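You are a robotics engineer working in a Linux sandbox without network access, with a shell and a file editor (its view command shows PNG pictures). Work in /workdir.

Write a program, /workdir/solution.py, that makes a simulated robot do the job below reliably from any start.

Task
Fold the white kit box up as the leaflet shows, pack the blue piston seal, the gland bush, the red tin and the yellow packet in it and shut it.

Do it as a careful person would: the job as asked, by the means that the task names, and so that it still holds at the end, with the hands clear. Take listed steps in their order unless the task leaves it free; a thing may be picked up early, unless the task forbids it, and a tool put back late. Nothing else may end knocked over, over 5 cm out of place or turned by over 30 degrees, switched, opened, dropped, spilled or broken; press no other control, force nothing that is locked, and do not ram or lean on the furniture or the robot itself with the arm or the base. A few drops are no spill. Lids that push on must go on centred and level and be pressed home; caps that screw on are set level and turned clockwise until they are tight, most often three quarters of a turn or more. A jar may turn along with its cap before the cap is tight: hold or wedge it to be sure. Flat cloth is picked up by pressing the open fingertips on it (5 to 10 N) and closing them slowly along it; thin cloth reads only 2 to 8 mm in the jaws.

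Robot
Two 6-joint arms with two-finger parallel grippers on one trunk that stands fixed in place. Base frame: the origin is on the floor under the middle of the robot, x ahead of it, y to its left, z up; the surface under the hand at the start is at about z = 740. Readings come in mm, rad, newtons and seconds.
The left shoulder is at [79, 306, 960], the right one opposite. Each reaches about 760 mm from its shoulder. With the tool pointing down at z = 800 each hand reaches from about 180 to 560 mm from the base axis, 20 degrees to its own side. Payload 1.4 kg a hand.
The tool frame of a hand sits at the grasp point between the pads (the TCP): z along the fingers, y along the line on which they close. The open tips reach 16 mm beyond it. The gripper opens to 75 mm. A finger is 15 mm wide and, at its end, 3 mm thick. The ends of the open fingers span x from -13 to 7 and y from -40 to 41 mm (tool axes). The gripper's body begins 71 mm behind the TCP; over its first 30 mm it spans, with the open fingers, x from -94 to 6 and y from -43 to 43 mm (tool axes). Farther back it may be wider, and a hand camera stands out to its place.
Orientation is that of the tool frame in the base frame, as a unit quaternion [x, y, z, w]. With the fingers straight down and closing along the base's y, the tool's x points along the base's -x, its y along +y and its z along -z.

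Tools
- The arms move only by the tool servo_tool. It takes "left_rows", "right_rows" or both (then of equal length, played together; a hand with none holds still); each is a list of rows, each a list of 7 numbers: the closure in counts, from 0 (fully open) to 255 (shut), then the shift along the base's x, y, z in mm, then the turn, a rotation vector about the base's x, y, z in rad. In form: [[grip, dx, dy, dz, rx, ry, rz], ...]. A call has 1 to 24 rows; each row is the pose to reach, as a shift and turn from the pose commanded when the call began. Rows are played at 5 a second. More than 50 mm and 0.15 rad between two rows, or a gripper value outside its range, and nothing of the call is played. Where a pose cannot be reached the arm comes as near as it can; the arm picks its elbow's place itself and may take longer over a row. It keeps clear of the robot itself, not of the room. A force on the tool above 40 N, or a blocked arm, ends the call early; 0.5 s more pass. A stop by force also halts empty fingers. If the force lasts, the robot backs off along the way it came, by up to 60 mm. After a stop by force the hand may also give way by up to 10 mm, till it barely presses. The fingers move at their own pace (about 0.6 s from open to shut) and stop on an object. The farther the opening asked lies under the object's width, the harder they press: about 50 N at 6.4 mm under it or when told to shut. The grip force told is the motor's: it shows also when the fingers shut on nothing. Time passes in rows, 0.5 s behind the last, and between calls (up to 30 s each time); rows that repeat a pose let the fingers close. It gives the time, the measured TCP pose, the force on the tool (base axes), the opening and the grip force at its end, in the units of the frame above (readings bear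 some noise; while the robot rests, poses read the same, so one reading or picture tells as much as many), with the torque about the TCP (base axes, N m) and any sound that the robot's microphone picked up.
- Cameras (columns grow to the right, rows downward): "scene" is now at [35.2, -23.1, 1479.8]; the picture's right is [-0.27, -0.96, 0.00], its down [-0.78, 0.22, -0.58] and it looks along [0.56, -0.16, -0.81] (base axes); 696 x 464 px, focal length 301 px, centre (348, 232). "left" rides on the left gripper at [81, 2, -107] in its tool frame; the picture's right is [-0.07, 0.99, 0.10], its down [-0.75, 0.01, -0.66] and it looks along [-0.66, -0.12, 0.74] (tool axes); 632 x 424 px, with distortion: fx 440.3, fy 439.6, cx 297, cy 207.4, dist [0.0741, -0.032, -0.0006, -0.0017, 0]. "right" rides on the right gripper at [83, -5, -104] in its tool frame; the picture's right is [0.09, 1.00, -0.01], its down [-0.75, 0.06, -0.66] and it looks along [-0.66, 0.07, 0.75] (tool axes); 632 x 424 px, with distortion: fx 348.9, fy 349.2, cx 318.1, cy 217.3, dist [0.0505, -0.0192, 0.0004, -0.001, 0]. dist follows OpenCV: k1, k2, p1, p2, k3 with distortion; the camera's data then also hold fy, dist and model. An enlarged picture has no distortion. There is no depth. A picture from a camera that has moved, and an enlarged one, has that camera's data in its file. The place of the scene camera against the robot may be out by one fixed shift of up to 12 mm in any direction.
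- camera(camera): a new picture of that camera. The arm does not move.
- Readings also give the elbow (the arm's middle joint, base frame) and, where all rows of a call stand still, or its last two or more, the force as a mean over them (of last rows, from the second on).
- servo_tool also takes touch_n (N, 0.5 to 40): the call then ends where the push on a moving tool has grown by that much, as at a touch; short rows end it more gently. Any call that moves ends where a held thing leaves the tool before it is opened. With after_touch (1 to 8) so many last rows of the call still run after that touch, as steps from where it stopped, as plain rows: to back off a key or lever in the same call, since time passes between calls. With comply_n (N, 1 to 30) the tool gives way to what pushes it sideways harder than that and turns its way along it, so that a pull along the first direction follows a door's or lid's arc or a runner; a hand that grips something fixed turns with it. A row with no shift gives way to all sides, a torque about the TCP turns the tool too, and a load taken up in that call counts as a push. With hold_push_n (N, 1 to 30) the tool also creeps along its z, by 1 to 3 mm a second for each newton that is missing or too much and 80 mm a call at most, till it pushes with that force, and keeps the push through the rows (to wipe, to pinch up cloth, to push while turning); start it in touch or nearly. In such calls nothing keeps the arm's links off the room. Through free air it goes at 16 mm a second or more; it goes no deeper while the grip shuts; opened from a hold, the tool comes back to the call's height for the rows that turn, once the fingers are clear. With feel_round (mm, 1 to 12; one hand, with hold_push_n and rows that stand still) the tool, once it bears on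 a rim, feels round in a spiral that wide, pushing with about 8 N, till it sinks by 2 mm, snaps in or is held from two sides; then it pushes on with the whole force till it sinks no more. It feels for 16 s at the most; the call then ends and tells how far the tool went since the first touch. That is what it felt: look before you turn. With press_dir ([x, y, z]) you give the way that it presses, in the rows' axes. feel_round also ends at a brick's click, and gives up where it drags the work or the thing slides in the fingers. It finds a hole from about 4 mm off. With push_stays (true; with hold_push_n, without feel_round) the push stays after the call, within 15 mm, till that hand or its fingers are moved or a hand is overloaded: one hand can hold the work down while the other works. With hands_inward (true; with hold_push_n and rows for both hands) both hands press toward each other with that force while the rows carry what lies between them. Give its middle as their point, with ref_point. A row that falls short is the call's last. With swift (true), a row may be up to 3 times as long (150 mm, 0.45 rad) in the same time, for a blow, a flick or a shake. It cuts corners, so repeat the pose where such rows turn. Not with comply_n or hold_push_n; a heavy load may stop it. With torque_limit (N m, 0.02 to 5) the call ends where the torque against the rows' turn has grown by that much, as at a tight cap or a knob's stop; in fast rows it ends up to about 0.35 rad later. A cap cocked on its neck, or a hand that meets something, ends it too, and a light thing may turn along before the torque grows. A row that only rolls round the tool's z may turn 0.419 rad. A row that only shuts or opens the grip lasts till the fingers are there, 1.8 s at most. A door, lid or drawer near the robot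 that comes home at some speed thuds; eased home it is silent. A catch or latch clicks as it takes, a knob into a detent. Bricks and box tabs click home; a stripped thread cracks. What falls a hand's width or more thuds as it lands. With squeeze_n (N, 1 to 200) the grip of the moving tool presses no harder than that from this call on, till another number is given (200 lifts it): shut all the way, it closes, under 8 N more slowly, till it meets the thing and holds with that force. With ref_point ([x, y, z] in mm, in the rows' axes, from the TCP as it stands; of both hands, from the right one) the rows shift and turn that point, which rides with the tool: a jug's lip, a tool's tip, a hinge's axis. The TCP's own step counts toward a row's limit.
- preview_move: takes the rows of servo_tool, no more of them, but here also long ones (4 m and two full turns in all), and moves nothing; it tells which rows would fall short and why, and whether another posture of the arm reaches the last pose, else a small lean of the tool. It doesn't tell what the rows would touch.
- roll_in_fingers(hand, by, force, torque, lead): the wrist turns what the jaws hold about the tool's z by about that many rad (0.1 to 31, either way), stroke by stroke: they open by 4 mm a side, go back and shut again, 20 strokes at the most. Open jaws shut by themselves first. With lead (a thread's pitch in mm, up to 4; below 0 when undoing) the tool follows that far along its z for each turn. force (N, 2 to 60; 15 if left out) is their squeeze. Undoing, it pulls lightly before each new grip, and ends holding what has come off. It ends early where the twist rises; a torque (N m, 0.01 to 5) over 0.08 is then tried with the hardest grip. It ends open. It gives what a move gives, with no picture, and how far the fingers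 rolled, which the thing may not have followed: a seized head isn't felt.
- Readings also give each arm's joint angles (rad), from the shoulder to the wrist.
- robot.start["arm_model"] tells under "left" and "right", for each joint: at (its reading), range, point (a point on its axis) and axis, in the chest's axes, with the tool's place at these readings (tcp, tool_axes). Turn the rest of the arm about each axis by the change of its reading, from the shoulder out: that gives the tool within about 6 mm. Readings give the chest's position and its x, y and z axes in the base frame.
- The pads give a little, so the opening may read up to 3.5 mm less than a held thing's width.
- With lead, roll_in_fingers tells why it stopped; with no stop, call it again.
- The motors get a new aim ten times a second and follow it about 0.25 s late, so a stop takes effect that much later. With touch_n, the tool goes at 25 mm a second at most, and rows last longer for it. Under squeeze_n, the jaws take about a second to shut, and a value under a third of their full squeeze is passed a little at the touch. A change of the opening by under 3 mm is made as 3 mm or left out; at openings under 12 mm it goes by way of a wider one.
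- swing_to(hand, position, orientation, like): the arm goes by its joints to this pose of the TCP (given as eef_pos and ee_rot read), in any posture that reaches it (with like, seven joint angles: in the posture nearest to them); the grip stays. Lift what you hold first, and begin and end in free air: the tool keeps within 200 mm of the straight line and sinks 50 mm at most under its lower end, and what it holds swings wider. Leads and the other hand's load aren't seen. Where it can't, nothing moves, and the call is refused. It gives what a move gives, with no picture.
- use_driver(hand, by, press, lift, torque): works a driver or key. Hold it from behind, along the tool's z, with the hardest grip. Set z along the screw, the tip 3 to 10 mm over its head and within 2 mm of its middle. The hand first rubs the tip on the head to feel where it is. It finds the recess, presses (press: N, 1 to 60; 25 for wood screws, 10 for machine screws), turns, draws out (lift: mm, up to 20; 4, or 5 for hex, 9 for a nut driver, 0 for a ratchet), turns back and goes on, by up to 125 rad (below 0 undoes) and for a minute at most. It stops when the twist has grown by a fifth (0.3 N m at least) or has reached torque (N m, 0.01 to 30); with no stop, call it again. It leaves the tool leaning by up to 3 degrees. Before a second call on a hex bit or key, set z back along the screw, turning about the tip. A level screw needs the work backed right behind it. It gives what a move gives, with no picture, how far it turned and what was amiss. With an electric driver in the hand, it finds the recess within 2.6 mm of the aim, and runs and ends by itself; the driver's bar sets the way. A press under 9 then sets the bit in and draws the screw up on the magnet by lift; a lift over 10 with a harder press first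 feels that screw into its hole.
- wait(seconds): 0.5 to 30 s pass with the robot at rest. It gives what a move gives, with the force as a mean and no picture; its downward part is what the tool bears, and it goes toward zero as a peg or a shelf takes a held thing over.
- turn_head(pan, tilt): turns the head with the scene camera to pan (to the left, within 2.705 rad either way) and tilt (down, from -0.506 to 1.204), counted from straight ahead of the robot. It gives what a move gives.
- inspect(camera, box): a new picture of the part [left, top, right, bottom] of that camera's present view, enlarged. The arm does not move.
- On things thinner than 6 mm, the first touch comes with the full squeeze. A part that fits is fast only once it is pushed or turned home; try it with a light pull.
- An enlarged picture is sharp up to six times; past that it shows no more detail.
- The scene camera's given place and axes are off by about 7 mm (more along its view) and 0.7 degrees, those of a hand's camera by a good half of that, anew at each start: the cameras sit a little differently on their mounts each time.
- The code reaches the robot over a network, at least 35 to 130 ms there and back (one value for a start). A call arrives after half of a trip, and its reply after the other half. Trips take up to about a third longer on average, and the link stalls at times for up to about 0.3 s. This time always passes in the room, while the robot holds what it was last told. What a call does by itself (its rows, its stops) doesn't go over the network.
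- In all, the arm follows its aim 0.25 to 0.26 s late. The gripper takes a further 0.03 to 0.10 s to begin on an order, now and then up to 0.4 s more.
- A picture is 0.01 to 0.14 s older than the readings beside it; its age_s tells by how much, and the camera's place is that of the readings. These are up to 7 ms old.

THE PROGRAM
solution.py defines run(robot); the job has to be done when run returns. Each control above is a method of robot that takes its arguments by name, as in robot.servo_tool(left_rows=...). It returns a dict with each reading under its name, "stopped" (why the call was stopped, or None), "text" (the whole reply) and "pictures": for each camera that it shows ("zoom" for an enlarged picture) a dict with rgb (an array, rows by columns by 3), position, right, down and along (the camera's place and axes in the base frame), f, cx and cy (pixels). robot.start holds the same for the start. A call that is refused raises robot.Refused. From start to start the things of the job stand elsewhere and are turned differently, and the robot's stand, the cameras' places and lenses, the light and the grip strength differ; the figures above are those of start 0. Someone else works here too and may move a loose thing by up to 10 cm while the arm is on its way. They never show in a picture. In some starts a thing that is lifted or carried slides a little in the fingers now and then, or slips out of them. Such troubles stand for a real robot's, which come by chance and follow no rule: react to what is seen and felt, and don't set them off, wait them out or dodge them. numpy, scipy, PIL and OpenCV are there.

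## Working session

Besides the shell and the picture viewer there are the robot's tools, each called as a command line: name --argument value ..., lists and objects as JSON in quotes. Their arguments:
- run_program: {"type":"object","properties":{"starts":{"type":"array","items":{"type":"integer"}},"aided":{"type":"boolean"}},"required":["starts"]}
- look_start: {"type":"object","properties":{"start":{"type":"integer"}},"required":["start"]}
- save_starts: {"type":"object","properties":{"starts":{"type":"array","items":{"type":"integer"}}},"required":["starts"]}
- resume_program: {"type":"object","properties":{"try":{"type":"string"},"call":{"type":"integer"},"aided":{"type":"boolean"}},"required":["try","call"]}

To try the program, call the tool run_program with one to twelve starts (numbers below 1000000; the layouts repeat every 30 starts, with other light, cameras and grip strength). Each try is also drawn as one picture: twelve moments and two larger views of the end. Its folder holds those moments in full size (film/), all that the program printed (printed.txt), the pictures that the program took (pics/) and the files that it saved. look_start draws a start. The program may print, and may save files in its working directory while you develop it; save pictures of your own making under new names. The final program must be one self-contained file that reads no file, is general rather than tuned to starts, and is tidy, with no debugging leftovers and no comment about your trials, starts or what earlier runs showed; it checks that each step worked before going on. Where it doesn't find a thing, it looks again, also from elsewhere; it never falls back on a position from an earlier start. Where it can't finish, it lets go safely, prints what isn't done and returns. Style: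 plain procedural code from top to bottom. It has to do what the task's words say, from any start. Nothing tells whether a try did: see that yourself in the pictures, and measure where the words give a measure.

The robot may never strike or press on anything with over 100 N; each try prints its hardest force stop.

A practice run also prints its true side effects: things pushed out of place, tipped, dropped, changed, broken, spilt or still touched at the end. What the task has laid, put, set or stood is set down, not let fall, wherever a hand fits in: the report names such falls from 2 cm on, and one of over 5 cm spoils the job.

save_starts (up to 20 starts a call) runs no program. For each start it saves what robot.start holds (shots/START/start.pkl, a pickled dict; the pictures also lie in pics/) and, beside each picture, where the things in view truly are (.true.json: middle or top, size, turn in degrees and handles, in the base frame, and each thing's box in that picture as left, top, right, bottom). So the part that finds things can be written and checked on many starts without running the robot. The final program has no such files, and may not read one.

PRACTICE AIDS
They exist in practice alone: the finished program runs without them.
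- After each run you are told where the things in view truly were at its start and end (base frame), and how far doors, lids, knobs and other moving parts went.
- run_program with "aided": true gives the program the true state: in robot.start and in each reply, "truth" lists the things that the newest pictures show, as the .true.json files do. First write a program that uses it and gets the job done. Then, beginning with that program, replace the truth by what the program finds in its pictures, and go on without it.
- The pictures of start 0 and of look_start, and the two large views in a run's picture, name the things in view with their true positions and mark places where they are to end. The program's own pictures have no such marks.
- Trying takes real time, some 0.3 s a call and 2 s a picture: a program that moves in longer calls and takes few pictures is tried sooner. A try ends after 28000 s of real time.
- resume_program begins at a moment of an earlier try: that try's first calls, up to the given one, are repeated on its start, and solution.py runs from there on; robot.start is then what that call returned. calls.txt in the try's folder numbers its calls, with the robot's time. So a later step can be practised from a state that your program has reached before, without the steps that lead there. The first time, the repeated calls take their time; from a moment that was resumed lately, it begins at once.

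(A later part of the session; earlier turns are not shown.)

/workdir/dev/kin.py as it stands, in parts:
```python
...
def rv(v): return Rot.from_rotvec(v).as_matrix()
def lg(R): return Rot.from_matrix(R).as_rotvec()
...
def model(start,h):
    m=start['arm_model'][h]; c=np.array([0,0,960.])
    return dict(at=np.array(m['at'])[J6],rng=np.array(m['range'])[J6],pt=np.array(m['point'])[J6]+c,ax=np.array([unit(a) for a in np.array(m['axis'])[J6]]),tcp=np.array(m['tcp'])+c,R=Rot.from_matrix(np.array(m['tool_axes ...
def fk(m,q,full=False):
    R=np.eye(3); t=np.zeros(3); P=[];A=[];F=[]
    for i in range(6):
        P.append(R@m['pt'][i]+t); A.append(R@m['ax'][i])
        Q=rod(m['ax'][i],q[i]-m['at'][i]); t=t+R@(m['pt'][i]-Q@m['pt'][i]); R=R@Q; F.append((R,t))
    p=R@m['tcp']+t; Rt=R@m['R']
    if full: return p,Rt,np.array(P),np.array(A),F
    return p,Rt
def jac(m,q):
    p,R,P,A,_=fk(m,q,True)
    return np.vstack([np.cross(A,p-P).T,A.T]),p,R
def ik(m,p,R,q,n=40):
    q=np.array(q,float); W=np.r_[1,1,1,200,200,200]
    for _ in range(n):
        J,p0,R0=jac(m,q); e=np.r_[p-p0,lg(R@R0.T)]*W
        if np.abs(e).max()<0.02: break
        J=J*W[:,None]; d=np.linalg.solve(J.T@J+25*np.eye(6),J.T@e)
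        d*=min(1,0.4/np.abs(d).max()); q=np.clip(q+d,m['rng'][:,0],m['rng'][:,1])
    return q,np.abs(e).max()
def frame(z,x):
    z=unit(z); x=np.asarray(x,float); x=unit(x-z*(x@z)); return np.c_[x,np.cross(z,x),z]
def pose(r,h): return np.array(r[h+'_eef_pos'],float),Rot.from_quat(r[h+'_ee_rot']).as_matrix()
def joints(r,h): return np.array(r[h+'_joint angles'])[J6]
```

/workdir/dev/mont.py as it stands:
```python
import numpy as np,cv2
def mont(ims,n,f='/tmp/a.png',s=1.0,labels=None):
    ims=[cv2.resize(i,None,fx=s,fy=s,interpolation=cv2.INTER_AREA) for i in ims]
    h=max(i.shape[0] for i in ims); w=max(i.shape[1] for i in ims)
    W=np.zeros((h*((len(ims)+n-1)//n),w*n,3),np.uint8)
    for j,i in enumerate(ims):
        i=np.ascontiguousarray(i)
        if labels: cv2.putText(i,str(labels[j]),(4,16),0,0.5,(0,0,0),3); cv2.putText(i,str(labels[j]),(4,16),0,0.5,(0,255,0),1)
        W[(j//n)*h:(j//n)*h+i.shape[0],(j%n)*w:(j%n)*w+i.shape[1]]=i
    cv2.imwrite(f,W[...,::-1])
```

View /tmp/a.png

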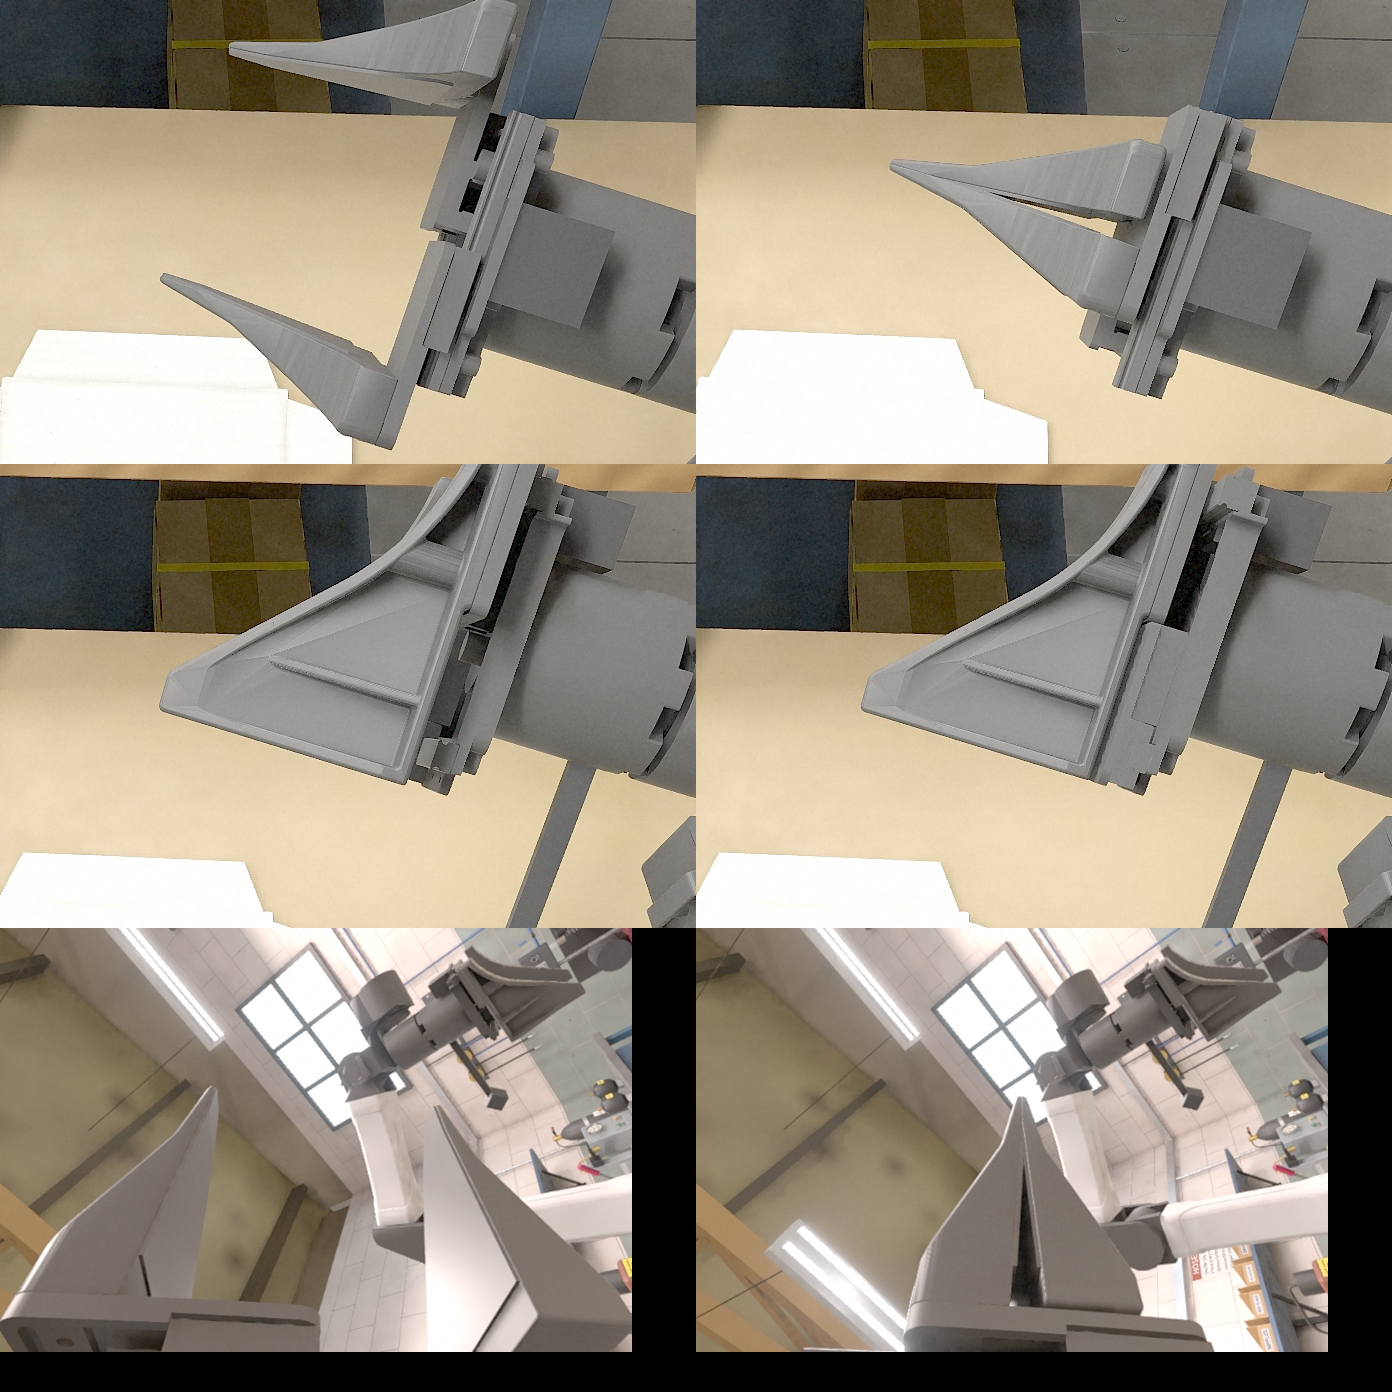

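```bash
cd /workdir/dev; cat > vis0.py <<'E'
from kin import *
import cv2
from scipy.ndimage import map_coordinates,gaussian_filter
from scipy.optimize import least_squares
def camR(p): return np.c_[p['right'],p['down'],p['along']]
def proj(p,C,R,P):
    D=(P-C)@R; z=np.maximum(D[:,2],1); x=D[:,0]/z; y=D[:,1]/z
    if 'dist' in p:
        k1,k2,p1,p2,_=p['dist']; r=np.minimum(x*x+y*y,2); s=1+k1*r+k2*r*r
        x,y=x*s+2*p1*x*y+p2*(r+2*x*x),y*s+p1*(r+2*y*y)+2*p2*x*y
    return np.c_[p['cx']+p['f']*x,p['cy']+p.get('fy',p['f'])*y]
px=[(24,447),(33,447),(34,352),(25,345),(26,250),(36,244),(37,195),(168,188),(190,188),(190,176),(312,177),(331,181),(339,180),(339,171),(160,168),(161,76),(222,46),(341,47),(341,42),(783,47),(783,53),(884,55),(945,87),(943,179),(783,177),(783,186),(932,189),(932,201),(950,201),(957,178),(975,155),(1020,120),(1077,90),(1297,93),(1336,205),(1359,206),(1360,223),(1473,261),(1470,464)][1:]
px=np.array(px,float); a=0.0118
H=np.c_[-(px[:,1]-453-(px[:,0]-556)*a)/3.1,(px[:,0]-556+(px[:,1]-453)*a)/3.12]; H[0,0]=H[-1,0]=0
def samples(H,step=3,m=1.5):
    I=[];T=[];S=[]
    for i in range(len(H)-1):
        L=np.linalg.norm(H[i+1]-H[i])
        if L<2.5: continue
        n=max(1,int(L/step))
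        for t in (m+(L-2*m)*(np.arange(n)+.5)/n)/L:
            for s in (1,-1): I.append(i);T.append(t);S.append(s)
    return np.array(I),np.array(T),np.array(S)
def pts(H,I,T,S):
    P=H[I]*(1-T[:,None])+H[I+1]*T[:,None]; D=H[I+1]-H[I]; D/=np.linalg.norm(D,axis=1)[:,None]
    N=np.c_[D[:,1]*S,-D[:,0],0*S]; D=np.c_[D[:,0]*S,D[:,1],0*S]
    return np.c_[P[:,0]*S,P[:,1],0*S+1.4],D,N
def measure(p,g,C,R,P,D,N,w):
    u=proj(p,C,R,P); t=proj(p,C,R,P+D*.5)-u; t/=np.linalg.norm(t,axis=1)[:,None]+1e-9
    n=np.c_[t[:,1],-t[:,0]]; n*=np.sign(((proj(p,C,R,P+N*.5)-u)*n).sum(1))[:,None]
    s=np.arange(-w-2,w+2.01,.5); U=u[:,None]+s[None,:,None]*n[:,None]
    v=map_coordinates(g,[U[...,1],U[...,0]],order=1,mode='nearest')
    d=v[:,:-2]-v[:,2:]; d=d*(1-.5*(s[1:-1]/(w+2))**2); k=np.clip(d.argmax(1),1,d.shape[1]-2); j=np.arange(len(k))
    a,b,c=d[j,k-1],d[j,k],d[j,k+1]; o=s[k+1]+.5*np.clip(.5*(a-c)/(a-2*b+c-1e-9),-1,1)
    hh,ww=g.shape; white=np.percentile(g,97)
    ok=(u[:,0]>4)&(u[:,0]<ww-5)&(u[:,1]>4)&(u[:,1]<hh-5)&(b>0.04*white)&(v[j,np.maximum(k-4,0)]>.6*white)&(v[j,np.minimum(k+14,len(s)-1)]>.0*white)&(((P-C)@R)[:,2]>30)
    return u+o[:,None]*n,n,ok
def fitcam(p,C,R,H,ws=(40,25,12,6,3,3)):
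    g=gaussian_filter(p['rgb'].min(2).astype(float),.8)
    dark=cv2.dilate(cv2.morphologyEx((p['rgb'].max(2)<.42*np.percentile(g,97)).astype('u1'),cv2.MORPH_OPEN,np.ones((11,11))),np.ones((13,13)))
    I,T,S=samples(H); P,D,N=pts(H,I,T,S)
    for w in ws:
        m,n,ok=measure(p,g,C,R,P,D,N,w)
        ok&=map_coordinates(dark,[m[:,1],m[:,0]],order=0,mode='nearest')==0
        f=lambda x:np.r_[((proj(p,C+x[:3],rv(x[3:]/200)@R,P[ok])-m[ok])*n[ok]).sum(1),x*.02*w]
        r=least_squares(f,np.zeros(6),loss='cauchy',f_scale=w/5); C=C+r.x[:3]; R=rv(r.x[3:]/200)@R
    e=r.fun[:-6]; J=r.jac[:-6]
    return C,R,dict(I=I[ok],T=T[ok],S=S[ok],m=m[ok],n=n[ok],e=e,cov=np.linalg.inv(J.T@J+1e-4*np.eye(6)))
E
cat > /tmp/t.py <<'E'
import sys,pickle,json,glob; sys.path.insert(0,'/workdir/dev')
from vis0 import *
import vis0
from mont import *
np.set_printoptions(precision=1,suppress=True,linewidth=200)
L=pickle.load(open('/workdir/runs/005_start16/log.pkl','rb'))
Rb=rv([0,0,np.radians(-92.2)]); cb=np.array([361.2,7.2,735.2])
V=[];ims=[]
for l in L:
    if l[0]!='cal': continue
    p=l[3]; C=(p['position']-cb)@Rb; R=Rb.T@camR(p)
    C2,R2,o=fitcam(p,C,R,H)
    print(l[1],len(o['e']),'%.2f'%np.mean(abs(o['e'])<1.5),Rb@(C2-C),np.degrees(Rb@lg(R2@R.T)),np.sqrt(np.diag(o['cov']))[:3])
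    V.append((p,C2,R2,o))
    im=p['rgb'].copy()
    for u in proj(p,C2,R2,pts(H,*samples(H))[0]): cv2.circle(im,tuple(np.clip(u,-9,999).astype(int)),2,(255,0,0),-1)
    for u in proj(p,C,R,pts(H,*samples(H))[0]): cv2.circle(im,tuple(np.clip(u,-9,999).astype(int)),1,(0,0,255),-1)
    ims.append(im)
mont(ims[::4],3,s=.7)
pickle.dump(V,open('/tmp/V.pkl','wb'))
E
python3 /tmp/t.py | awk 'NR%2==1'
```

```text
right 219 1.00 [  5.2 -14.3   2.9] [-2.4  1.8  1.8] [0.2 0.4 0.5]
right 205 1.00 [  0.8 -12.7  -0.2] [-2.3  1.7  1.4] [1.1 0.6 0.6]
right 215 1.00 [ 6.6 -9.7 -1.6] [-1.4  1.6  1.6] [0.9 3.  1.1]
right 169 0.96 [ 7.1 -9.5  4.6] [-1.2  1.4  0.7] [1.  1.4 1.3]
right 71 0.99 [  5.7 -10.4   6.1] [-2.3  1.   0.5] [1.2 1.8 1.1]
right 257 1.00 [  8.3 -11.    2.7] [-0.4  1.6  0.8] [0.3 1.4 0.3]
right 205 1.00 [ 4.6 -8.6  6.5] [-1.3  1.6  1.1] [1.3 1.1 0.9]
right 231 1.00 [  0.7 -12.    0.9] [-1.5  1.9  1.8] [0.2 0.6 0.6]
right 141 0.99 [ 12.1 -13.1   4.9] [-1.9  1.1  1. ] [0.7 0.8 1.7]
right 316 1.00 [ 3.9 -9.5 -2.9] [-1.   1.9  1.7] [0.3 0.4 0.5]
right 153 1.00 [-3.5 -5.9  1.6] [-1.1  2.2  1.6] [0.4 0.5 0.7]
right 189 1.00 [  9.2 -10.9   6.5] [-1.3  1.3  0.9] [0.7 1.1 0.6]
left 281 1.00 [-7.2  6.3  1. ] [-1.2  0.1  1.9] [0.6 0.4 0.3]
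left 364 0.99 [-6.4  6.9 -1.7] [-1.9  0.   1.3] [0.3 0.9 0.7]
left 310 1.00 [-1.7 11.1 -2.6] [-2.1  0.2  1.4] [0.2 0.5 0.5]
left 269 1.00 [-7.4  2.1  2.7] [-1.3  0.   2. ] [0.6 0.3 0.3]
left 164 1.00 [-0.2 10.  -3.8] [-1.5  0.4  2.2] [0.8 1.4 1. ]
left 186 1.00 [-8.3  2.9  2.1] [-1.4 -0.1  2. ] [0.4 0.4 0.6]
left 506 1.00 [ 0.4 10.3 -3.3] [-2.3  0.6  1.1] [0.2 0.3 0.3]
left 193 1.00 [-3.4  9.2 -1.1] [-1.5 -0.5  2.4] [0.4 0.6 0.6]
left 339 0.99 [-0.3 11.  -1.7] [-1.6 -1.   2.8] [0.3 0.4 0.6]
left 180 1.00 [ 1.8  8.1 -2.1] [-1.7  0.9  1. ] [0.6 0.6 1. ]
left 267 1.00 [-5.3  9.2 -1.8] [-2.3 -0.2  1.4] [0.3 0.4 0.5]
left 417 1.00 [-6.   7.9 -2.5] [-2.   0.6  0.9] [0.4 0.6 0.4]
```

View /tmp/a.png

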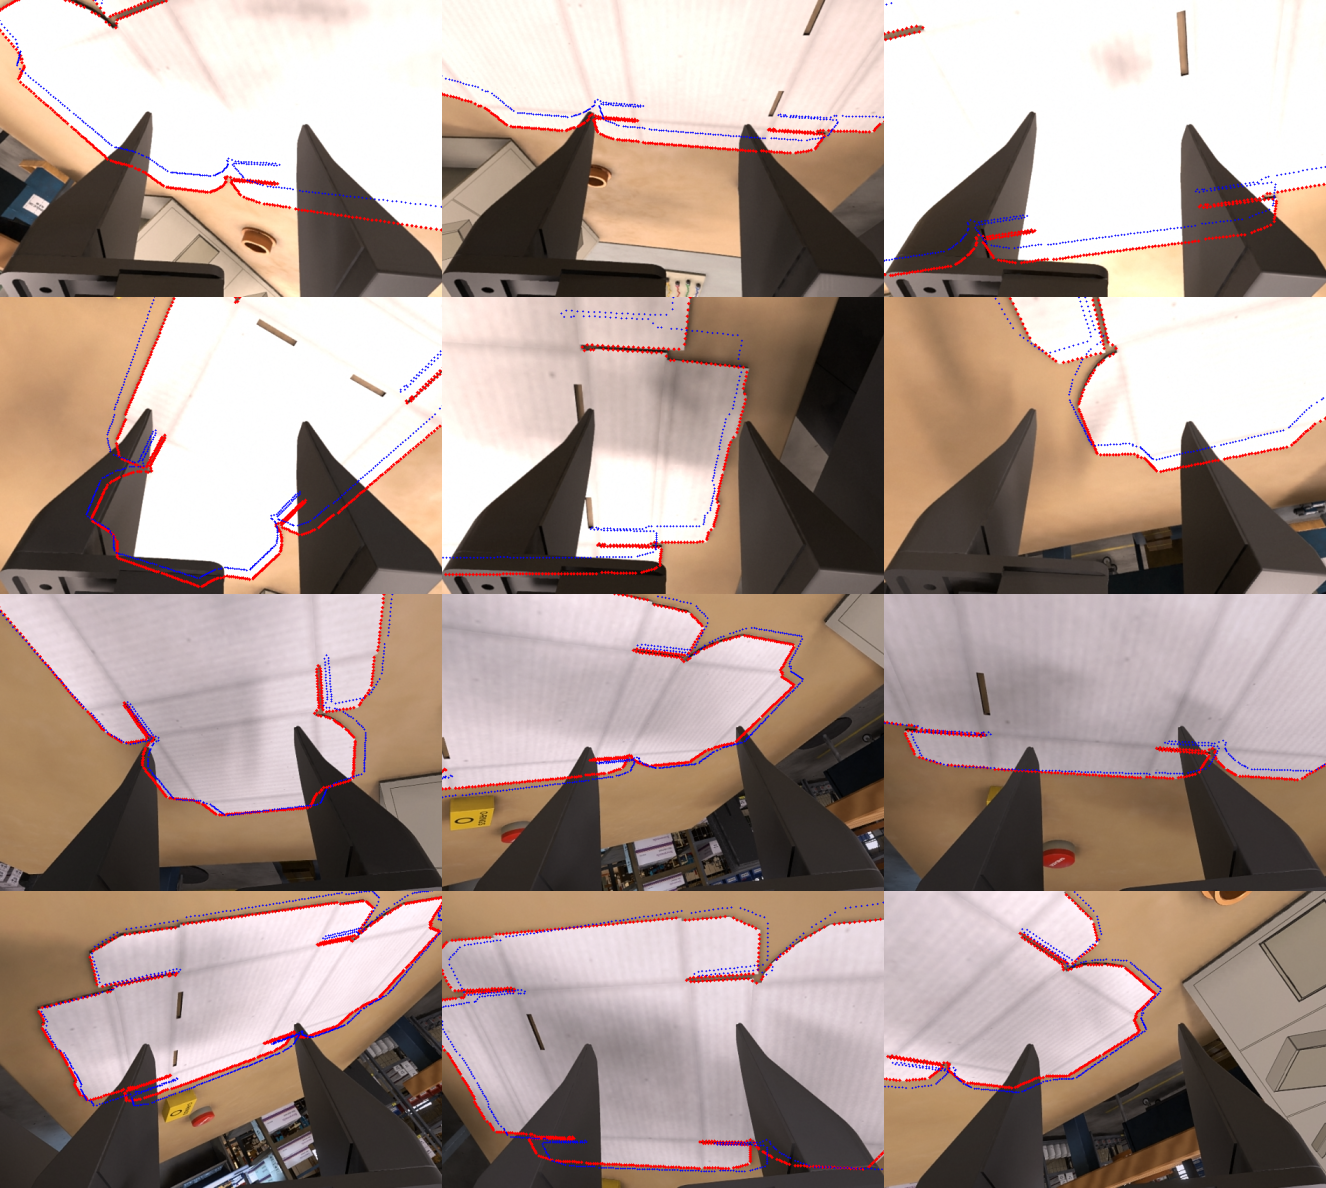

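```bash
cd /workdir/dev; cat > /tmp/t2.py <<'E'
import sys,pickle,json,glob; sys.path.insert(0,'/workdir/dev')
from vis0 import *
from scipy.sparse import lil_matrix
np.set_printoptions(precision=1,suppress=True,linewidth=200)
V=pickle.load(open('/tmp/V.pkl','rb'))
Rb=rv([0,0,np.radians(-92.2)]); cb=np.array([361.2,7.2,735.2])
for it in range(3):
    n=len(H)*2; A=np.zeros((n,n)); b=np.zeros(n); E=[]
    for p,C,R,o in V:
        def f(x):
            P=pts(H+x[6:].reshape(-1,2),o['I'],o['T'],o['S'])[0]
            return ((proj(p,C+x[:3],rv(x[3:6]/200)@R,P)-o['m'])*o['n']).sum(1)
        x=np.zeros(6+n); e=f(x); J=np.array([(f(x+1e-3*d)-e)/1e-3 for d in np.eye(6+n)]).T
        w=1/np.sqrt(1+(e/.5)**2); E+=list(e)
        Jc=np.c_[J[:,:6],np.ones(len(e))]*w[:,None]; Jh=J[:,6:]*w[:,None]; e=e*w
        Q=lambda M:M-Jc@np.linalg.lstsq(Jc,M,rcond=None)[0]
        Jh=Q(Jh); A+=Jh.T@Jh; b-=Jh.T@Q(e)
    A+=np.eye(n)*.5
    for i,v in [(0,0),(n-2,0),(2*2+1,-170.5),(n-1,293.1)]: A[i,i]+=1e5; b[i]+=1e5*(v-H.ravel()[i])
    H=H+np.linalg.solve(A,b).reshape(-1,2); print(np.std(E),np.median(np.abs(E)))
    V=[(p,)+fitcam(p,C,R,H,(3,3)) for p,C,R,o in V]
print(np.round(H,1).tolist())
pickle.dump((V,H),open('/tmp/V2.pkl','wb'))
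E
python3 /tmp/t2.py
cat > /tmp/t3.py <<'E'
import sys,pickle,json,glob; sys.path.insert(0,'/workdir/dev')
from vis0 import *
np.set_printoptions(precision=2,suppress=True,linewidth=200)
V,H=pickle.load(open('/tmp/V2.pkl','rb'))
L=pickle.load(open('/workdir/runs/005_start16/log.pkl','rb')); s=L[0][1]; L=[l for l in L if l[0]=='cal']
Rb=rv([0,0,np.radians(-92.2)]); cb=np.array([361.2,7.2,735.2])
for h in ['right','left']:
    m=model(s,h); D=[]
    for l,(p,C,R,o) in zip(L,V):
        if l[1]!=h: continue
        q=joints(l[2],h); pt,Rt=fk(m,q); D.append((q,(p['position']-pt)@Rt,Rt.T@camR(p),C,R,np.linalg.cholesky(np.linalg.inv(o['cov']*.3+np.eye(6)*.2**2)).T))
    cm=np.mean([d[1] for d in D],0); Rm=Rot.from_matrix([d[2] for d in D]).mean().as_matrix(); print(cm,np.std([d[1] for d in D],0))
    def res(x,raw=False):
        out=[]
        for q,_,_,C,R,W in D:
            pt,Rt,P,A,F=fk(m,q,True)
            com=[(P[1]+P[2])/2,(P[2]+P[3])/2,P[4],pt+Rt@[-40,0,-110]]; ms=[1.2,.9,.8,.7]; first=[1,2,3,5]
            tau=np.array([sum(ms[k]*np.cross(com[k]-P[i],[0,0,-9.8e-3])@A[i] for k in range(4) if first[k]>=i) for i in range(6)])
            pt,Rt=fk(m,q+np.radians(x[:6]+x[12:18]*tau+x[21:27]*(q-m['at'])))
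            Cc=(pt+Rt@(cm+x[6:9])-cb-x[18:21])@Rb; Rc=Rb.T@Rt@rv(np.radians(x[9:12]))@Rm
            e=np.r_[Cc-C,200*lg(Rc@R.T)]
            if raw:
                dr=Rb@e[3:]/200; out.append(np.r_[Rb@e[:3]+np.cross(dr,-Rt@cm),np.degrees(dr),pt-fk(m,q)[0]])
            else: out.append(W@e)
        return np.array(out)
    for name,sig in [('off',[3]*6+[4]*3+[.5]*3+[1e-3]*6+[.5]*3+[1e-3]*6),('grav',[3]*6+[4]*3+[.5]*3+[1]*6+[.5]*3+[1e-3]*6),('grav+shift',[3]*6+[4]*3+[.5]*3+[1]*6+[10]*3+[1e-3]*6),('all',[3]*6+[4]*3+[.5]*3+[1]*6+[10]*3+[2]*6)]:
        r=least_squares(lambda x:np.r_[res(x*sig).ravel(),x],np.zeros(27),loss='soft_l1',f_scale=2); x=r.x*sig
        print(h,name,'%.0f'%r.cost,x[:6],x[6:12],x[12:18],x[18:21],x[21:],'\n   rms',res(x,True).std(0),res(x,True).mean(0)[6:])
E
python3 /tmp/t3.py
```

```text
0.3132391124247299 0.13767575316209085
0.2116982065120946 0.09440170878521631
0.20623281614809608 0.08904243071054471
[[-0.0, -167.5], [29.7, -167.6], [32.0, -170.5], [62.6, -170.5], [64.6, -167.6], [80.3, -167.5], [83.1, -125.2], [83.1, -118.8], [87.4, -118.8], [87.4, -79.2], [85.9, -73.3], [86.9, -70.7], [89.2, -70.8], [89.2, -128.3], [118.8, -128.3], [128.7, -108.3], [128.6, -70.4], [130.6, -70.5], [130.6, 71.2], [128.7, 71.2], [128.8, 103.0], [118.8, 122.9], [89.2, 123.0], [89.2, 71.0], [86.0, 71.1], [86.0, 119.4], [82.1, 119.4], [82.3, 125.0], [88.9, 126.8], [97.6, 132.6], [108.6, 146.8], [118.3, 165.5], [118.3, 235.7], [82.3, 249.6], [82.1, 256.2], [76.8, 256.5], [65.2, 293.0], [0.0, 293.1]]
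[  82.55  -11.55 -109.6 ] [0.27 0.27 0.18]
right off 542 [-0.05 -0.27  1.35  1.21 -0.09 -1.36] [ 4.5  -0.55 -3.47 -0.09 -0.08 -0.03] [-0.  0.  0.  0. -0.  0.] [-11.42  -1.16   0.74] [-0.  0. -0. -0.  0. -0.] 
   rms [1.33 1.01 0.79 0.22 0.23 0.29 1.63 1.71 2.36] [-8.96 -8.42 -3.98]
right grav 492 [ 0.03 -1.09  1.06  1.07  0.02 -1.29] [ 4.65 -0.57 -0.94 -0.19 -0.05 -0.03] [-0.    0.04  0.08  0.63 -0.02  0.39] [-12.05  -0.95   0.44] [-0.  0. -0.  0.  0. -0.] 
   rms [1.07 0.97 0.78 0.26 0.14 0.29 2.23 1.62 2.4 ] [-9.68 -8.43 -1.87]
right grav+shift 441 [ 0.04 -1.78  1.31  1.38  0.01 -1.28] [ 4.54 -0.55 -1.45 -0.18 -0.07 -0.03] [0.   0.07 0.05 0.64 0.02 0.44] [-13.04  -1.44   3.17] [-0.  0. -0.  0.  0. -0.] 
   rms [0.96 0.96 0.8  0.26 0.14 0.29 2.32 1.74 2.49] [-10.53  -8.99   0.29]
right all 303 [ 0.11  0.4   1.85  1.1   0.02 -1.38] [ 4.38 -0.26 -4.37 -0.19 -0.14 -0.04] [ 0.   -0.15 -0.07  0.47  0.3  -0.55] [-13.15  -1.26   4.75] [-0.85  0.56 -0.92 -0.46 -0.01 -0.13] 
   rms [0.64 0.73 0.73 0.26 0.15 0.24 2.58 2.35 2.02] [-9.92 -8.85 -1.  ]
[  86.36    8.1  -106.21] [0.24 0.23 0.21]
left off 376 [-0.31 -0.23  0.7  -1.09 -0.82  1.77] [ 5.81  5.6  -1.53 -0.12 -0.36 -0.2 ] [ 0.  0.  0.  0.  0. -0.] [ 1.52 -1.8  -0.21] [-0.  0. -0. -0. -0. -0.] 
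   rms [1.04 0.79 0.77 0.19 0.1  0.21 0.97 0.62 0.65] [-0.23 -1.5  -1.06]
left grav 345 [-0.38 -1.07  0.9  -1.14 -0.84  1.71] [ 5.86  5.5   0.3  -0.14 -0.35 -0.2 ] [ 0.    0.05  0.    0.42  3.45 -0.15] [ 1.13 -1.03 -0.41] [-0.  0. -0.  0. -0. -0.] 
   rms [0.89 0.72 0.76 0.17 0.09 0.21 1.17 0.75 0.71] [-0.93 -0.45  0.46]
left grav+shift 340 [-0.36 -0.88  0.81 -1.19 -0.84  1.73] [ 5.87  5.51  0.41 -0.14 -0.35 -0.2 ] [-0.    0.04  0.01  0.4   3.44 -0.12] [ 1.35 -1.36 -0.96] [-0.  0. -0.  0. -0. -0.] 
   rms [0.93 0.74 0.73 0.17 0.09 0.21 1.16 0.75 0.72] [-0.76 -0.77  0.05]
left all 265 [-0.25  0.04  0.98 -1.41 -0.85  1.71] [ 5.29  5.38 -1.9  -0.15 -0.42 -0.2 ] [ 0.   -0.05 -0.01  0.39  0.16 -0.76] [ 1.19 -1.95  0.84] [-0.75 -0.06 -0.51 -0.17 -1.15 -0.07] 
   rms [0.59 0.61 0.66 0.17 0.09 0.21 0.84 1.04 0.75] [-0.51 -1.28 -0.59]
```

```bash
cd /workdir/dev; cat > /tmp/t4.py <<'E'
import sys,pickle,json,glob; sys.path.insert(0,'/workdir/dev')
from vis0 import *
np.set_printoptions(precision=1,suppress=True,linewidth=200)
L=pickle.load(open('/workdir/runs/005_start16/log.pkl','rb')); s=L[0][1]; L=[l for l in L if l[0]=='cal']
qp=np.zeros(6)
for l in L[:12]+L[24:32]:
    h=l[1]; m=model(s,h); q=joints(l[2],h); qc,e=ik(m,l[5],l[6],q)
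    print(h[0],pose(l[2],h)[0]-l[5],np.round(1e3*(q-qc)).astype(int),np.sign(q-qp).astype(int),l[2][h+'_wrist_force']); qp=q
print(L[0][2]['text'])
E
python3 /tmp/t4.py
```

```text
r [2.5 3.3 6.7] [  1 -12 -10   5  -3  -5] [ 1  1  1  1  1 -1] [0.0, -0.4, 1.3]
r [ 2.4  1.3 -2.4] [  4  14 -11  -3   7  -8] [-1 -1  1  1 -1  1] [1.1, 0.1, -0.4]
r [-1.6 -0.8  1.7] [  0 -10   8   0  -5   8] [ 1  1 -1  1  1 -1] [-1.3, -1.2, -0.1]
r [ 2.1 -1.3 -2. ] [-7 13 -9  6  5 14] [ 1 -1  1 -1 -1 -1] [0.9, 1.7, -0.7]
r [-3.6 -1.9 -6.2] [ 4  5 15 -5  7  8] [-1 -1 -1  1 -1 -1] [-0.5, -0.1, -1.8]
r [-2.5  1.   2.3] [  3 -15  14  -6  -7  -6] [-1  1 -1 -1  1  1] [-2.2, -1.0, -0.3]
r [-0.6  0.9  3.3] [ -2 -12   6  -3 -11   3] [ 1  1 -1  1  1 -1] [-2.5, -2.6, -0.4]
r [ 0.7 -1.  -3.5] [ -5  13  -5   1  -6 -11] [ 1 -1  1 -1  1  1] [1.9, 2.2, -0.2]
r [ 2.3 -0.8  0.6] [-3  5 -9  7  7  6] [ 1  1  1 -1 -1 -1] [1.4, 0.7, -0.4]
r [-0.4 -3.1 -7.4] [ -4   7  16 -14   3   6] [-1 -1 -1 -1  1 -1] [-1.3, -0.6, -1.0]
r [-0.6  0.4 -2.7] [ -4  12  -6   4 -14   5] [ 1 -1  1  1  1 -1] [1.8, 1.9, -0.1]
r [-1.4  3.  -3.1] [  5  15 -11  10  -6  -9] [-1 -1  1 -1  1  1] [1.8, 1.9, 0.4]
l [-2.4  1.4  3.6] [  3 -18  12   2   5  -5] [ 1  1 -1  1 -1 -1] [-2.2, 1.6, 0.8]
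l [ 0.3  0.6 -1.3] [ -5  11 -10   8  -5 -12] [ 1 -1  1 -1  1  1] [2.2, -0.1, -0.1]
l [ 0.1 -0.9 -0.4] [ 6  9 -9  6  7 11] [-1 -1  1 -1 -1 -1] [0.7, -0.7, -0.1]
l [-5.8 -0.8  0.5] [  5 -13  11  10  -4  11] [-1  1 -1 -1  1 -1] [-3.3, 0.9, -0.4]
l [ 3.5  0.3 -1.8] [-2 14 -7 -8  4 -7] [ 1 -1  1  1 -1  1] [2.1, -0.4, -1.3]
l [-0.9  0.9  1.2] [ -3 -13  12  -8  -6   5] [ 1  1 -1  1  1 -1] [-1.4, 1.6, -0.3]
l [-1.3 -0.7  2.4] [  3 -12  12  -7  -2  -6] [-1  1 -1  1  1  1] [-2.6, 1.8, -0.5]
l [-0.6 -1.1  4.2] [  6 -19  17  -9  11  14] [-1  1 -1  1 -1 -1] [-2.6, 1.6, -0.2]
t: 19.9
left_eef_pos: [304.4, 421.9, 978.7]
left_ee_rot: [-0.002, 1.0, 0.005, 0.002]
left_wrist_force: [1.3, 0.3, 1.0]
left_mean force: [1.69, 0.35, 0.52]
left_moment: [0.02, 0.0, -0.01]
left_finger_gap: 75.1
left_gripper_force: 0.0
left_joint angles: [-0.396, 0.148, 0.0, 1.67, 1.316, 1.578, -0.394]
left_elbow: [113.9, 322.9, 1221.0]
right_eef_pos: [391.7, -20.7, 800.4]
right_ee_rot: [-0.446, 0.857, -0.063, 0.251]
right_wrist_force: [0.0, -0.4, 1.3]
right_mean force: [0.33, 0.25, 0.9]
right_moment: [0.0, 0.02, 0.02]
right_finger_gap: 75.1
right_gripper_force: 0.0
right_joint angles: [0.827, 0.592, 0.0, 1.862, 0.239, 1.854, -0.199]
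right_elbow: [172.9, -177.0, 1179.0]
chest position: [-0.1, 0.0, 960.1]
chest axes: [[1.0, 0.0, 0.0], [0.0, 1.0, 0.0], [0.0, 0.0, 1.0]]
head pan, tilt: [0.0, 1.051]
```

```bash
cd /workdir/dev; cat > mo.py <<'E'
from kin import *
import pickle
np.set_printoptions(precision=1,suppress=True,linewidth=200)
LAG=np.array([4,13,11,7,7,8])*1e-3
CAL16={'right':dict(off=np.radians([-0.05,-0.27,1.35,1.21,-0.09,-1.36]),sh=np.array([11.42,1.16,-.74])),'left':dict(off=np.radians([-0.31,-0.23,0.7,-1.09,-0.82,1.77]),sh=np.array([-1.52,1.8,.21]))}
TIP=np.array([0,0,16.]); DOWN=frame([0,0,-1],[-1,0,0]); Z=np.array([0,0,1.])
class S: pass
def init(robot,state=None):
    S.robot=robot; S.r=robot.start; S.pics=[]; S.f=open('log.txt','w'); S.n=0; S.T={}; S.states={}
    if state:
        S.n=state[1]; S.arm,S.T,S.scene=pickle.load(open(f'/workdir/runs/{state[0]}/states.pkl','rb'))[state[1]]
    else:
        S.arm={}; S.scene=S.r['pictures']['scene']
        for h in ['left','right']:
            S.arm[h]=dict(m=model(S.r,h),cmd=pose(S.r,h),q=joints(S.r,h),lag=np.zeros(6),g=0,**CAL16[h])
    truth(S.r)
def truth(r):
    for t in r.get('truth',[]): S.T[t['name'].replace('white kit box','').strip()]=t
def log(*a): print(*a,file=S.f,flush=True)
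def call(name,**k):
    S.states[S.n]=pickle.loads(pickle.dumps((S.arm,S.T,{k:v for k,v in S.scene.items() if k!='rgb'})))
    S.n+=1; r=getattr(S.robot,name)(**k); truth(r)
    if 't' in r: S.r=r
    if r['stopped']: log('STOP',S.n,r['stopped'])
    for k in r:
        if 'sound' in k or 'heard' in k or 'short' in k: log('NOTE',S.n,k,r[k])
    return r
def done():
    S.states[S.n]=(S.arm,S.T,S.scene)
    pickle.dump(S.states,open('states.pkl','wb')); pickle.dump(S.pics,open('pics.pkl','wb')); log('calls',S.n)
def tfk(h,q):
    a=S.arm[h]; p,R=fk(a['m'],q+a['off']); return p+a['sh']+R@TIP,R
def tik(h,p,R,q=None):
    a=S.arm[h]; q=a['q'] if q is None else q
    q,e=ik(a['m'],p-R@TIP-a['sh'],R,q+a['off']); return q-a['off'],e
def readq(h): return ik(S.arm[h]['m'],*pose(S.r,h),joints(S.r,h))[0]
def now(h): return tfk(h,readq(h))
def aim(h): return tfk(h,S.arm[h]['q'])
def move(left=None,right=None,v=40,w=.13,**kw):
    """paths: lists of (tip,R[,grip])"""
    P={h:([p] if isinstance(p,tuple) else p) for h,p in [('left',left),('right',right)] if p is not None}
    cur={h:aim(h)+(S.arm[h]['g'],) for h in P}; seq={h:[] for h in P}
    for k in range(max(map(len,P.values()))):
        nx={}
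        for h in P:
            t=P[h][min(k,len(P[h])-1)]; nx[h]=(np.array(t[0],float),t[1],t[2] if len(t)>2 else cur[h][2])
        n=max(max(np.linalg.norm(nx[h][0]-cur[h][0])/v,np.linalg.norm(lg(nx[h][1]@cur[h][1].T))/w) for h in P); n=max(1,int(np.ceil(n-1e-3)))
        for h in P:
            d=lg(nx[h][1]@cur[h][1].T)
            seq[h]+=[(cur[h][0]+(nx[h][0]-cur[h][0])*i/n,rv(d*i/n)@cur[h][1],cur[h][2]+(nx[h][2]-cur[h][2])*i/n) for i in range(1,n+1)]
        cur=nx
    n=len(seq[list(P)[0]])
    for k in range(0,n,24):
        rows={}; new={}
        for h in P:
            a=dict(S.arm[h]); c0=a['cmd']; out=[]
            for p,R,g in seq[h][k:k+24]:
                q,e=tik(h,p,R,a['q'])
                if e>1: log('IK',h,p,'%.1f'%e,np.round(q,2).tolist())
                a['lag']=np.clip(a['lag']+6*(q-a['q']),-LAG,LAG); a['q']=q; a['g']=g; a['cmd']=fk(a['m'],q+a['lag'])
                out.append([float(x) for x in [round(g),*(a['cmd'][0]-c0[0]),*lg(a['cmd'][1]@c0[1].T)]])
            rows[h+'_rows']=out; new[h]=a
        sw=any(np.linalg.norm(np.diff(np.r_[[[0]*7],o],axis=0)[:,1:4],axis=1).max()>49 or np.linalg.norm(np.diff(np.r_[[[0]*7],o],axis=0)[:,4:],axis=1).max()>.148 for o in rows.values())
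        r=call('servo_tool',**rows,**kw,**({'swift':True} if sw else {})); S.arm.update(new)
    return r
def box():
    b=S.T['']; t=[x for k,x in S.T.items() if k in('left side','right side')]
    return np.array(b['foot_top_z'][0]*Z+[b['centre'][0],b['centre'][1],0]),rv([0,0,np.radians(b['yaw'])])
SH={'left side':'L','right side':'R','left front ear':'LF','right front ear':'RF','left back ear':'LB','right back ear':'RB','front wall':'F','wall top':'T','inner wall':'I','back wall':'B','lid':'Lid','left lid wing':'LW','right lid wing':'RW','lid flap':'Fl'}
def show(tag,hs=()):
    b=S.T['']; names=[t['name'].replace('white kit box','').strip() for t in S.r.get('truth',[])]
    log(S.n,tag,'t%.0f'%S.r['t'],[int(x) for x in b['centre']+[b['yaw'],b['tilt']]],' '.join('%s%d'%(s,S.T[k]['now']) for k,s in SH.items() if k in names and S.T[k]['now']),*['| %s err %s F %s g%.1f'%(h[0],now(h)[0]-aim(h)[0],np.array(S.r[h+'_wrist_force']),S.r[h+'_finger_gap']) for h in hs])
def head(pan,tilt):
    call('turn_head',pan=pan,tilt=tilt); S.scene=call('camera',camera='scene')['pictures']['scene']
def zoom(P,w,tag=''):
    p=S.scene; d=np.array(P)-p['position']; z=d@p['along']; u,v=p['cx']+p['f']*(d@p['right'])/z,p['cy']+p['f']*(d@p['down'])/z; w=w*p['f']/z
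    p=call('inspect',camera='scene',box=[u-w,v-w*2/3,u+w,v+w*2/3])['pictures']['zoom']; S.pics.append((f'{S.n} {tag}',p,S.r)); return p
def snap(h,tag=''):
    p=call('camera',camera=h)['pictures'][h]; S.pics.append((f'{S.n} {tag}',p,S.r)); return p
def wait(s): return call('wait',seconds=s)
E
cat > v.py <<'E'
import sys,glob,pickle; sys.path.insert(0,'/workdir/dev')
from mont import *
a=sys.argv[1:]
d=sorted(glob.glob('/workdir/runs/*'),key=lambda s:int(s.split('/')[-1].split('_')[0]))[-1] if not a or a[0]=='-' else glob.glob('/workdir/runs/%03d_*'%int(a[0]))[0]
print(d)
if len(a)<4: print(open(d+'/log.txt').read())
P=pickle.load(open(d+'/pics.pkl','rb'))
if len(a)>3: P=[p for p in P if any(t in p[0] for t in a[3].split(','))]
if P: mont([p[1]['rgb'] for p in P],int(a[1]) if len(a)>1 else 3,s=float(a[2]) if len(a)>2 else .6,labels=[p[0] for p in P])
E
cd ..; cat > solution.py <<'E'
import sys; sys.path.insert(0,'/workdir/dev')
from mo import *
def run(robot):
    init(robot)
    try: go()
    finally: done()
def go():
    head(0,1.05); c,B=box(); W=lambda *p:c+B@np.array(p,float)
    RR=rv([0,0,.5])@DOWN
    RL=frame(B@[.5,0,-.87],B@[0,-1,0])
    move(right=(W(30,0,40),RR,255),left=(W(-145,0,40),RL,255)); show('above',['left','right'])
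    for z in [10,5,2,0,-2,-5,-8]:
        move(right=(W(30,0,z),RR),v=5); show('z%d'%z,['right'])
    for z in [10,5,2,0,-2]:
        move(left=(W(-145,0,z),RL),v=5); show('z%d'%z,['left'])
    zoom(W(-60,0,0),150); snap('left'); snap('right')
    for x in [-135,-130,-125,-120]:
        move(left=(W(x,0,-1),RL),v=5); show('x%d'%x,['left'])
    snap('left')
    for x,z in [(-120,5),(-120,10),(-115,15),(-105,22),(-95,30),(-90,35)]:
        move(left=(W(x,0,z),RL),v=5); show('x%d z%d'%(x,z),['left'])
    zoom(W(-60,0,0),150); snap('left')
    for a in [90,110,130,150,165]:
        arc=[(W(-86.5-34*np.cos(t),0,3+34*np.sin(t)),RL) for t in np.radians(np.linspace(50,a,6))]
        move(left=arc,v=10); show('a%d'%a,['left'])
        move(left=(aim('left')[0]+B@[-30,0,50],RL),v=10); show('rel')
        wait(5); show('5s'); 
        if a==130: wait(30); show('30s')
        move(left=[(W(-140,0,60),RL),(W(-140,0,15),RL)])
    zoom(W(-60,0,0),150)
E
```

```text
(no output)
```

run_program --starts '[16]' --aided true

```text
start 16: the program ran to its end; ended at 113 s after 53 calls; force stops 0; side effects: sk box is still touched; picture: runs/006_start16/film.png
truly, at the start (base frame, mm): white kit box middle [361.0, 7.0, 735.0], turned -92.0 degrees; blue piston seal middle [283.0, 229.0, 742.0], turned 62.0 degrees; white kit box inside top [363.0, 7.0, 737.0], turned -92.0 degrees; gland bush middle [517.0, 226.0, 742.0], turned -103.0 degrees; red tin middle [344.0, -291.0, 743.0], turned -123.0 degrees; yellow packet middle [295.0, -184.0, 743.0], turned -99.0 degrees; white kit box left front ear middle [266.0, 120.0, 735.0], turned to -0.0 degrees (shut 90.0, open 0.0); white kit box right side middle [357.0, -102.0, 735.0], turned to 0.0 degrees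 (shut 90.0, open 0.0); white kit box left side middle [365.0, 116.0, 735.0], turned to 0.0 degrees (shut 90.0, open 0.0); white kit box right front ear middle [257.0, -98.0, 735.0], turned to -0.0 degrees (shut 90.0, open 0.0); white kit box front wall middle [264.0, 11.0, 735.0], turned to -0.0 degrees (shut 90.0, open 0.0); white kit box wall top middle [238.0, 12.0, 735.0], turned to -0.0 degrees (shut 90.0, open 0.0); white kit box right back ear middle [453.0, -106.0, 735.0], turned to 0.0 degrees (shut 90.0, open 0.0); white kit box inner wall middle [213.0, 13.0, 735.0], turned to 0.0 degrees (shut 90.0, open 0.0); white kit box left back ear middle [461.0, 112.0, 735.0], turned to 0.0 degrees (shut 90.0, open 0.0); white kit box back wall middle [458.0, 3.0, 735.0], turned to -0.0 degrees (shut 90.0, open 0.0)
truly, at the end (base frame, mm): white kit box middle [361.0, 6.0, 735.0], turned -92.0 degrees; blue piston seal middle [283.0, 229.0, 742.0], turned 62.0 degrees; white kit box inside top [363.0, 6.0, 737.0], turned -92.0 degrees; gland bush middle [517.0, 226.0, 742.0], turned -103.0 degrees; yellow packet middle [295.0, -184.0, 743.0], turned -99.0 degrees; white kit box left side middle [365.0, 115.0, 735.0], turned to 0.0 degrees (shut 90.0, open 0.0); white kit box right side middle [357.0, -103.0, 735.0], turned to 0.0 degrees (shut 90.0, open 0.0); white kit box back wall middle [458.0, 2.0, 735.0], turned to 0.0 degrees (shut 90.0, open 0.0); white kit box front wall middle [265.0, 9.0, 735.0], turned to -0.0 degrees (shut 90.0, open 0.0); white kit box left front ear middle [266.0, 118.0, 735.0], turned to 0.0 degrees (shut 90.0, open 0.0); white kit box left back ear middle [462.0, 111.0, 735.0], turned to 0.0 degrees (shut 90.0, open 0.0);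 white kit box right back ear middle [453.0, -107.0, 735.0], turned to 0.0 degrees (shut 90.0, open 0.0); white kit box right front ear middle [258.0, -100.0, 735.0], turned to -0.0 degrees (shut 90.0, open 0.0); white kit box wall top middle [239.0, 10.0, 735.0], turned to -0.0 degrees (shut 90.0, open 0.0); white kit box inner wall middle [213.0, 11.0, 735.0], turned to 0.0 degrees (shut 90.0, open 0.0); white kit box lid middle [549.0, -1.0, 735.0], turned to -0.0 degrees (shut 90.0, open 0.0)
truly, parts that move: white kit box left front ear turns from 90 (shut) to 0 (open) degrees: -0 at the start, -0 to -0 on the way, 0 at the end; white kit box right side turns from 90 (shut) to 0 (open) degrees: 0 at the start, 0 to 0 on the way, 0 at the end; white kit box left side turns from 90 (shut) to 0 (open) degrees: 0 at the start, 0 to 0 on the way, 0 at the end; white kit box right front ear turns from 90 (shut) to 0 (open) degrees: -0 at the start, -0 to -0 on the way, -0 at the end; white kit box front wall turns from 90 (shut) to 0 (open) degrees: -0 at the start, -0 to -0 on the way, -0 at the end; white kit box wall top turns from 90 (shut) to 0 (open) degrees: -0 at the start, -0 to -0 on the way, -0 at the end; white kit box right back ear turns from 90 (shut) to 0 (open) degrees: 0 at the start, 0 to 0 on the way, 0 at the end; white kit box inner wall turns from 90 (shut) to 0 (open) degrees: 0 at the start, 0 to 0 on the way, 0 at the end
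```

```bash
cd /workdir; python3 dev/v.py
```

```text
/workdir/runs/006_start16
3 above t3 [361, 7, 735, -92, 0]  | l err [-2.7 -0.4 -0.9] F [-0.9 -1.1  0.8] g0.0 | r err [ 1.7 -1.5 -0.8] F [-2.6 -3.4  0.9] g0.0
4 z10 t5 [361, 7, 735, -92, 0]  | r err [ 0.2 -2.1 -0.6] F [ 0.  -0.8  0.3] g0.0
5 z5 t6 [361, 7, 735, -92, 0]  | r err [-0.2 -2.  -0. ] F [-0.7 -0.5  0.9] g0.0
6 z2 t6 [361, 7, 735, -92, 0]  | r err [-0.6 -2.   0.1] F [ 0.1 -0.9  0.5] g0.0
7 z0 t7 [361, 7, 735, -92, 0]  | r err [-1.  -2.1  1.1] F [-0.5 -1.2  1.8] g0.0
8 z-2 t8 [361, 7, 735, -92, 0]  | r err [-1.1 -2.   2.9] F [-0.2 -0.6  3.5] g0.0
9 z-5 t9 [361, 7, 735, -92, 0]  | r err [-1.1 -1.9  5.7] F [-0.8 -0.7  4.1] g0.0
10 z-8 t9 [361, 7, 735, -92, 0]  | r err [-1.1 -2.1  8.4] F [ 0.4 -0.5  6.1] g0.0
11 z10 t11 [361, 7, 735, -92, 0]  | l err [-3.8  0.9 -1.1] F [ 0.7 -0.5  0.9] g0.0
12 z5 t12 [361, 7, 735, -92, 0]  | l err [-4.8  1.6 -2.1] F [ 1.6 -0.2  0.3] g0.0
13 z2 t13 [361, 7, 735, -92, 0]  | l err [-3.8  1.5 -2.2] F [ 0.3 -0.5  1.3] g0.0
14 z0 t14 [361, 7, 735, -92, 0]  | l err [-3.7  1.2 -0.8] F [-0.6 -0.7  0.7] g0.0
15 z-2 t14 [361, 7, 735, -92, 0]  | l err [-3.5  1.2  0.4] F [-1.1  0.9  2.9] g0.0
19 x-135 t16 [361, 7, 735, -92, 0]  | l err [-2.9  1.8 -0.3] F [-0.8  0.   0.6] g0.0
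20 x-130 t16 [361, 7, 735, -92, 0]  | l err [0.3 0.6 0.8] F [-2.   0.4  1.1] g0.0
21 x-125 t17 [361, 7, 735, -92, 0]  | l err [0.1 4.9 0.5] F [-1.9  3.2  3.1] g0.0
22 x-120 t18 [361, 6, 735, -92, 0]  | l err [0.7 8.5 0.4] F [-2.4  4.8  4.8] g0.0
24 x-120 z5 t19 [361, 6, 735, -92, 0]  | l err [ 1.1  5.7 -2.1] F [ 1.6  0.2 -1.9] g0.0
25 x-120 z10 t20 [361, 6, 735, -92, 0]  | l err [ 2.9  1.7 -2.4] F [ 0.1  0.  -1.3] g0.0
26 x-115 z15 t21 [361, 6, 735, -92, 0]  | l err [ 2.4  2.6 -1.8] F [-1.  -0.5 -0.6] g0.0
27 x-105 z22 t22 [361, 6, 735, -92, 0]  | l err [ 1.8  2.2 -1.4] F [0.  0.5 0. ] g0.0
28 x-95 z30 t23 [361, 6, 735, -92, 0]  | l err [ 1.6  2.1 -1.8] F [-0.1 -0.6 -0.2] g0.0
29 x-90 z35 t24 [361, 6, 735, -92, 0]  | l err [ 1.7  0.8 -1.4] F [ 0.   0.2 -1.5] g0.0
32 a90 t27 [361, 6, 735, -92, 0]  | l err [ 1.1 -0.6  0.5] F [-2.2  0.6  0.4] g0.0
33 rel t28 [361, 6, 735, -92, 0] 
34 5s t34 [361, 6, 735, -92, 0] 
36 a110 t38 [361, 6, 735, -92, 0]  | l err [ 0.7 -0.6  1.2] F [-2.2  1.   0.4] g0.0
37 rel t39 [361, 6, 735, -92, 0] 
38 5s t45 [361, 6, 735, -92, 0] 
40 a130 t49 [361, 6, 735, -92, 0]  | l err [-1.2  1.   0.5] F [-0.7  1.2  0.5] g0.0
41 rel t50 [361, 6, 735, -92, 0] 
42 5s t56 [361, 6, 735, -92, 0] 
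43 30s t87 [361, 6, 735, -92, 0] 
45 a150 t92 [361, 6, 735, -92, 0]  | l err [0.5 0.5 0.6] F [-1.4  0.5  1. ] g0.0
46 rel t93 [361, 6, 735, -92, 0] 
47 5s t99 [361, 6, 735, -92, 0] 
49 a165 t104 [361, 6, 735, -92, 0]  | l err [-0.1 -0.6 -0.8] F [-2.6  0.7  1.2] g0.0
50 rel t106 [361, 6, 735, -92, 0] 
51 5s t111 [361, 6, 735, -92, 0] 
calls 53
```

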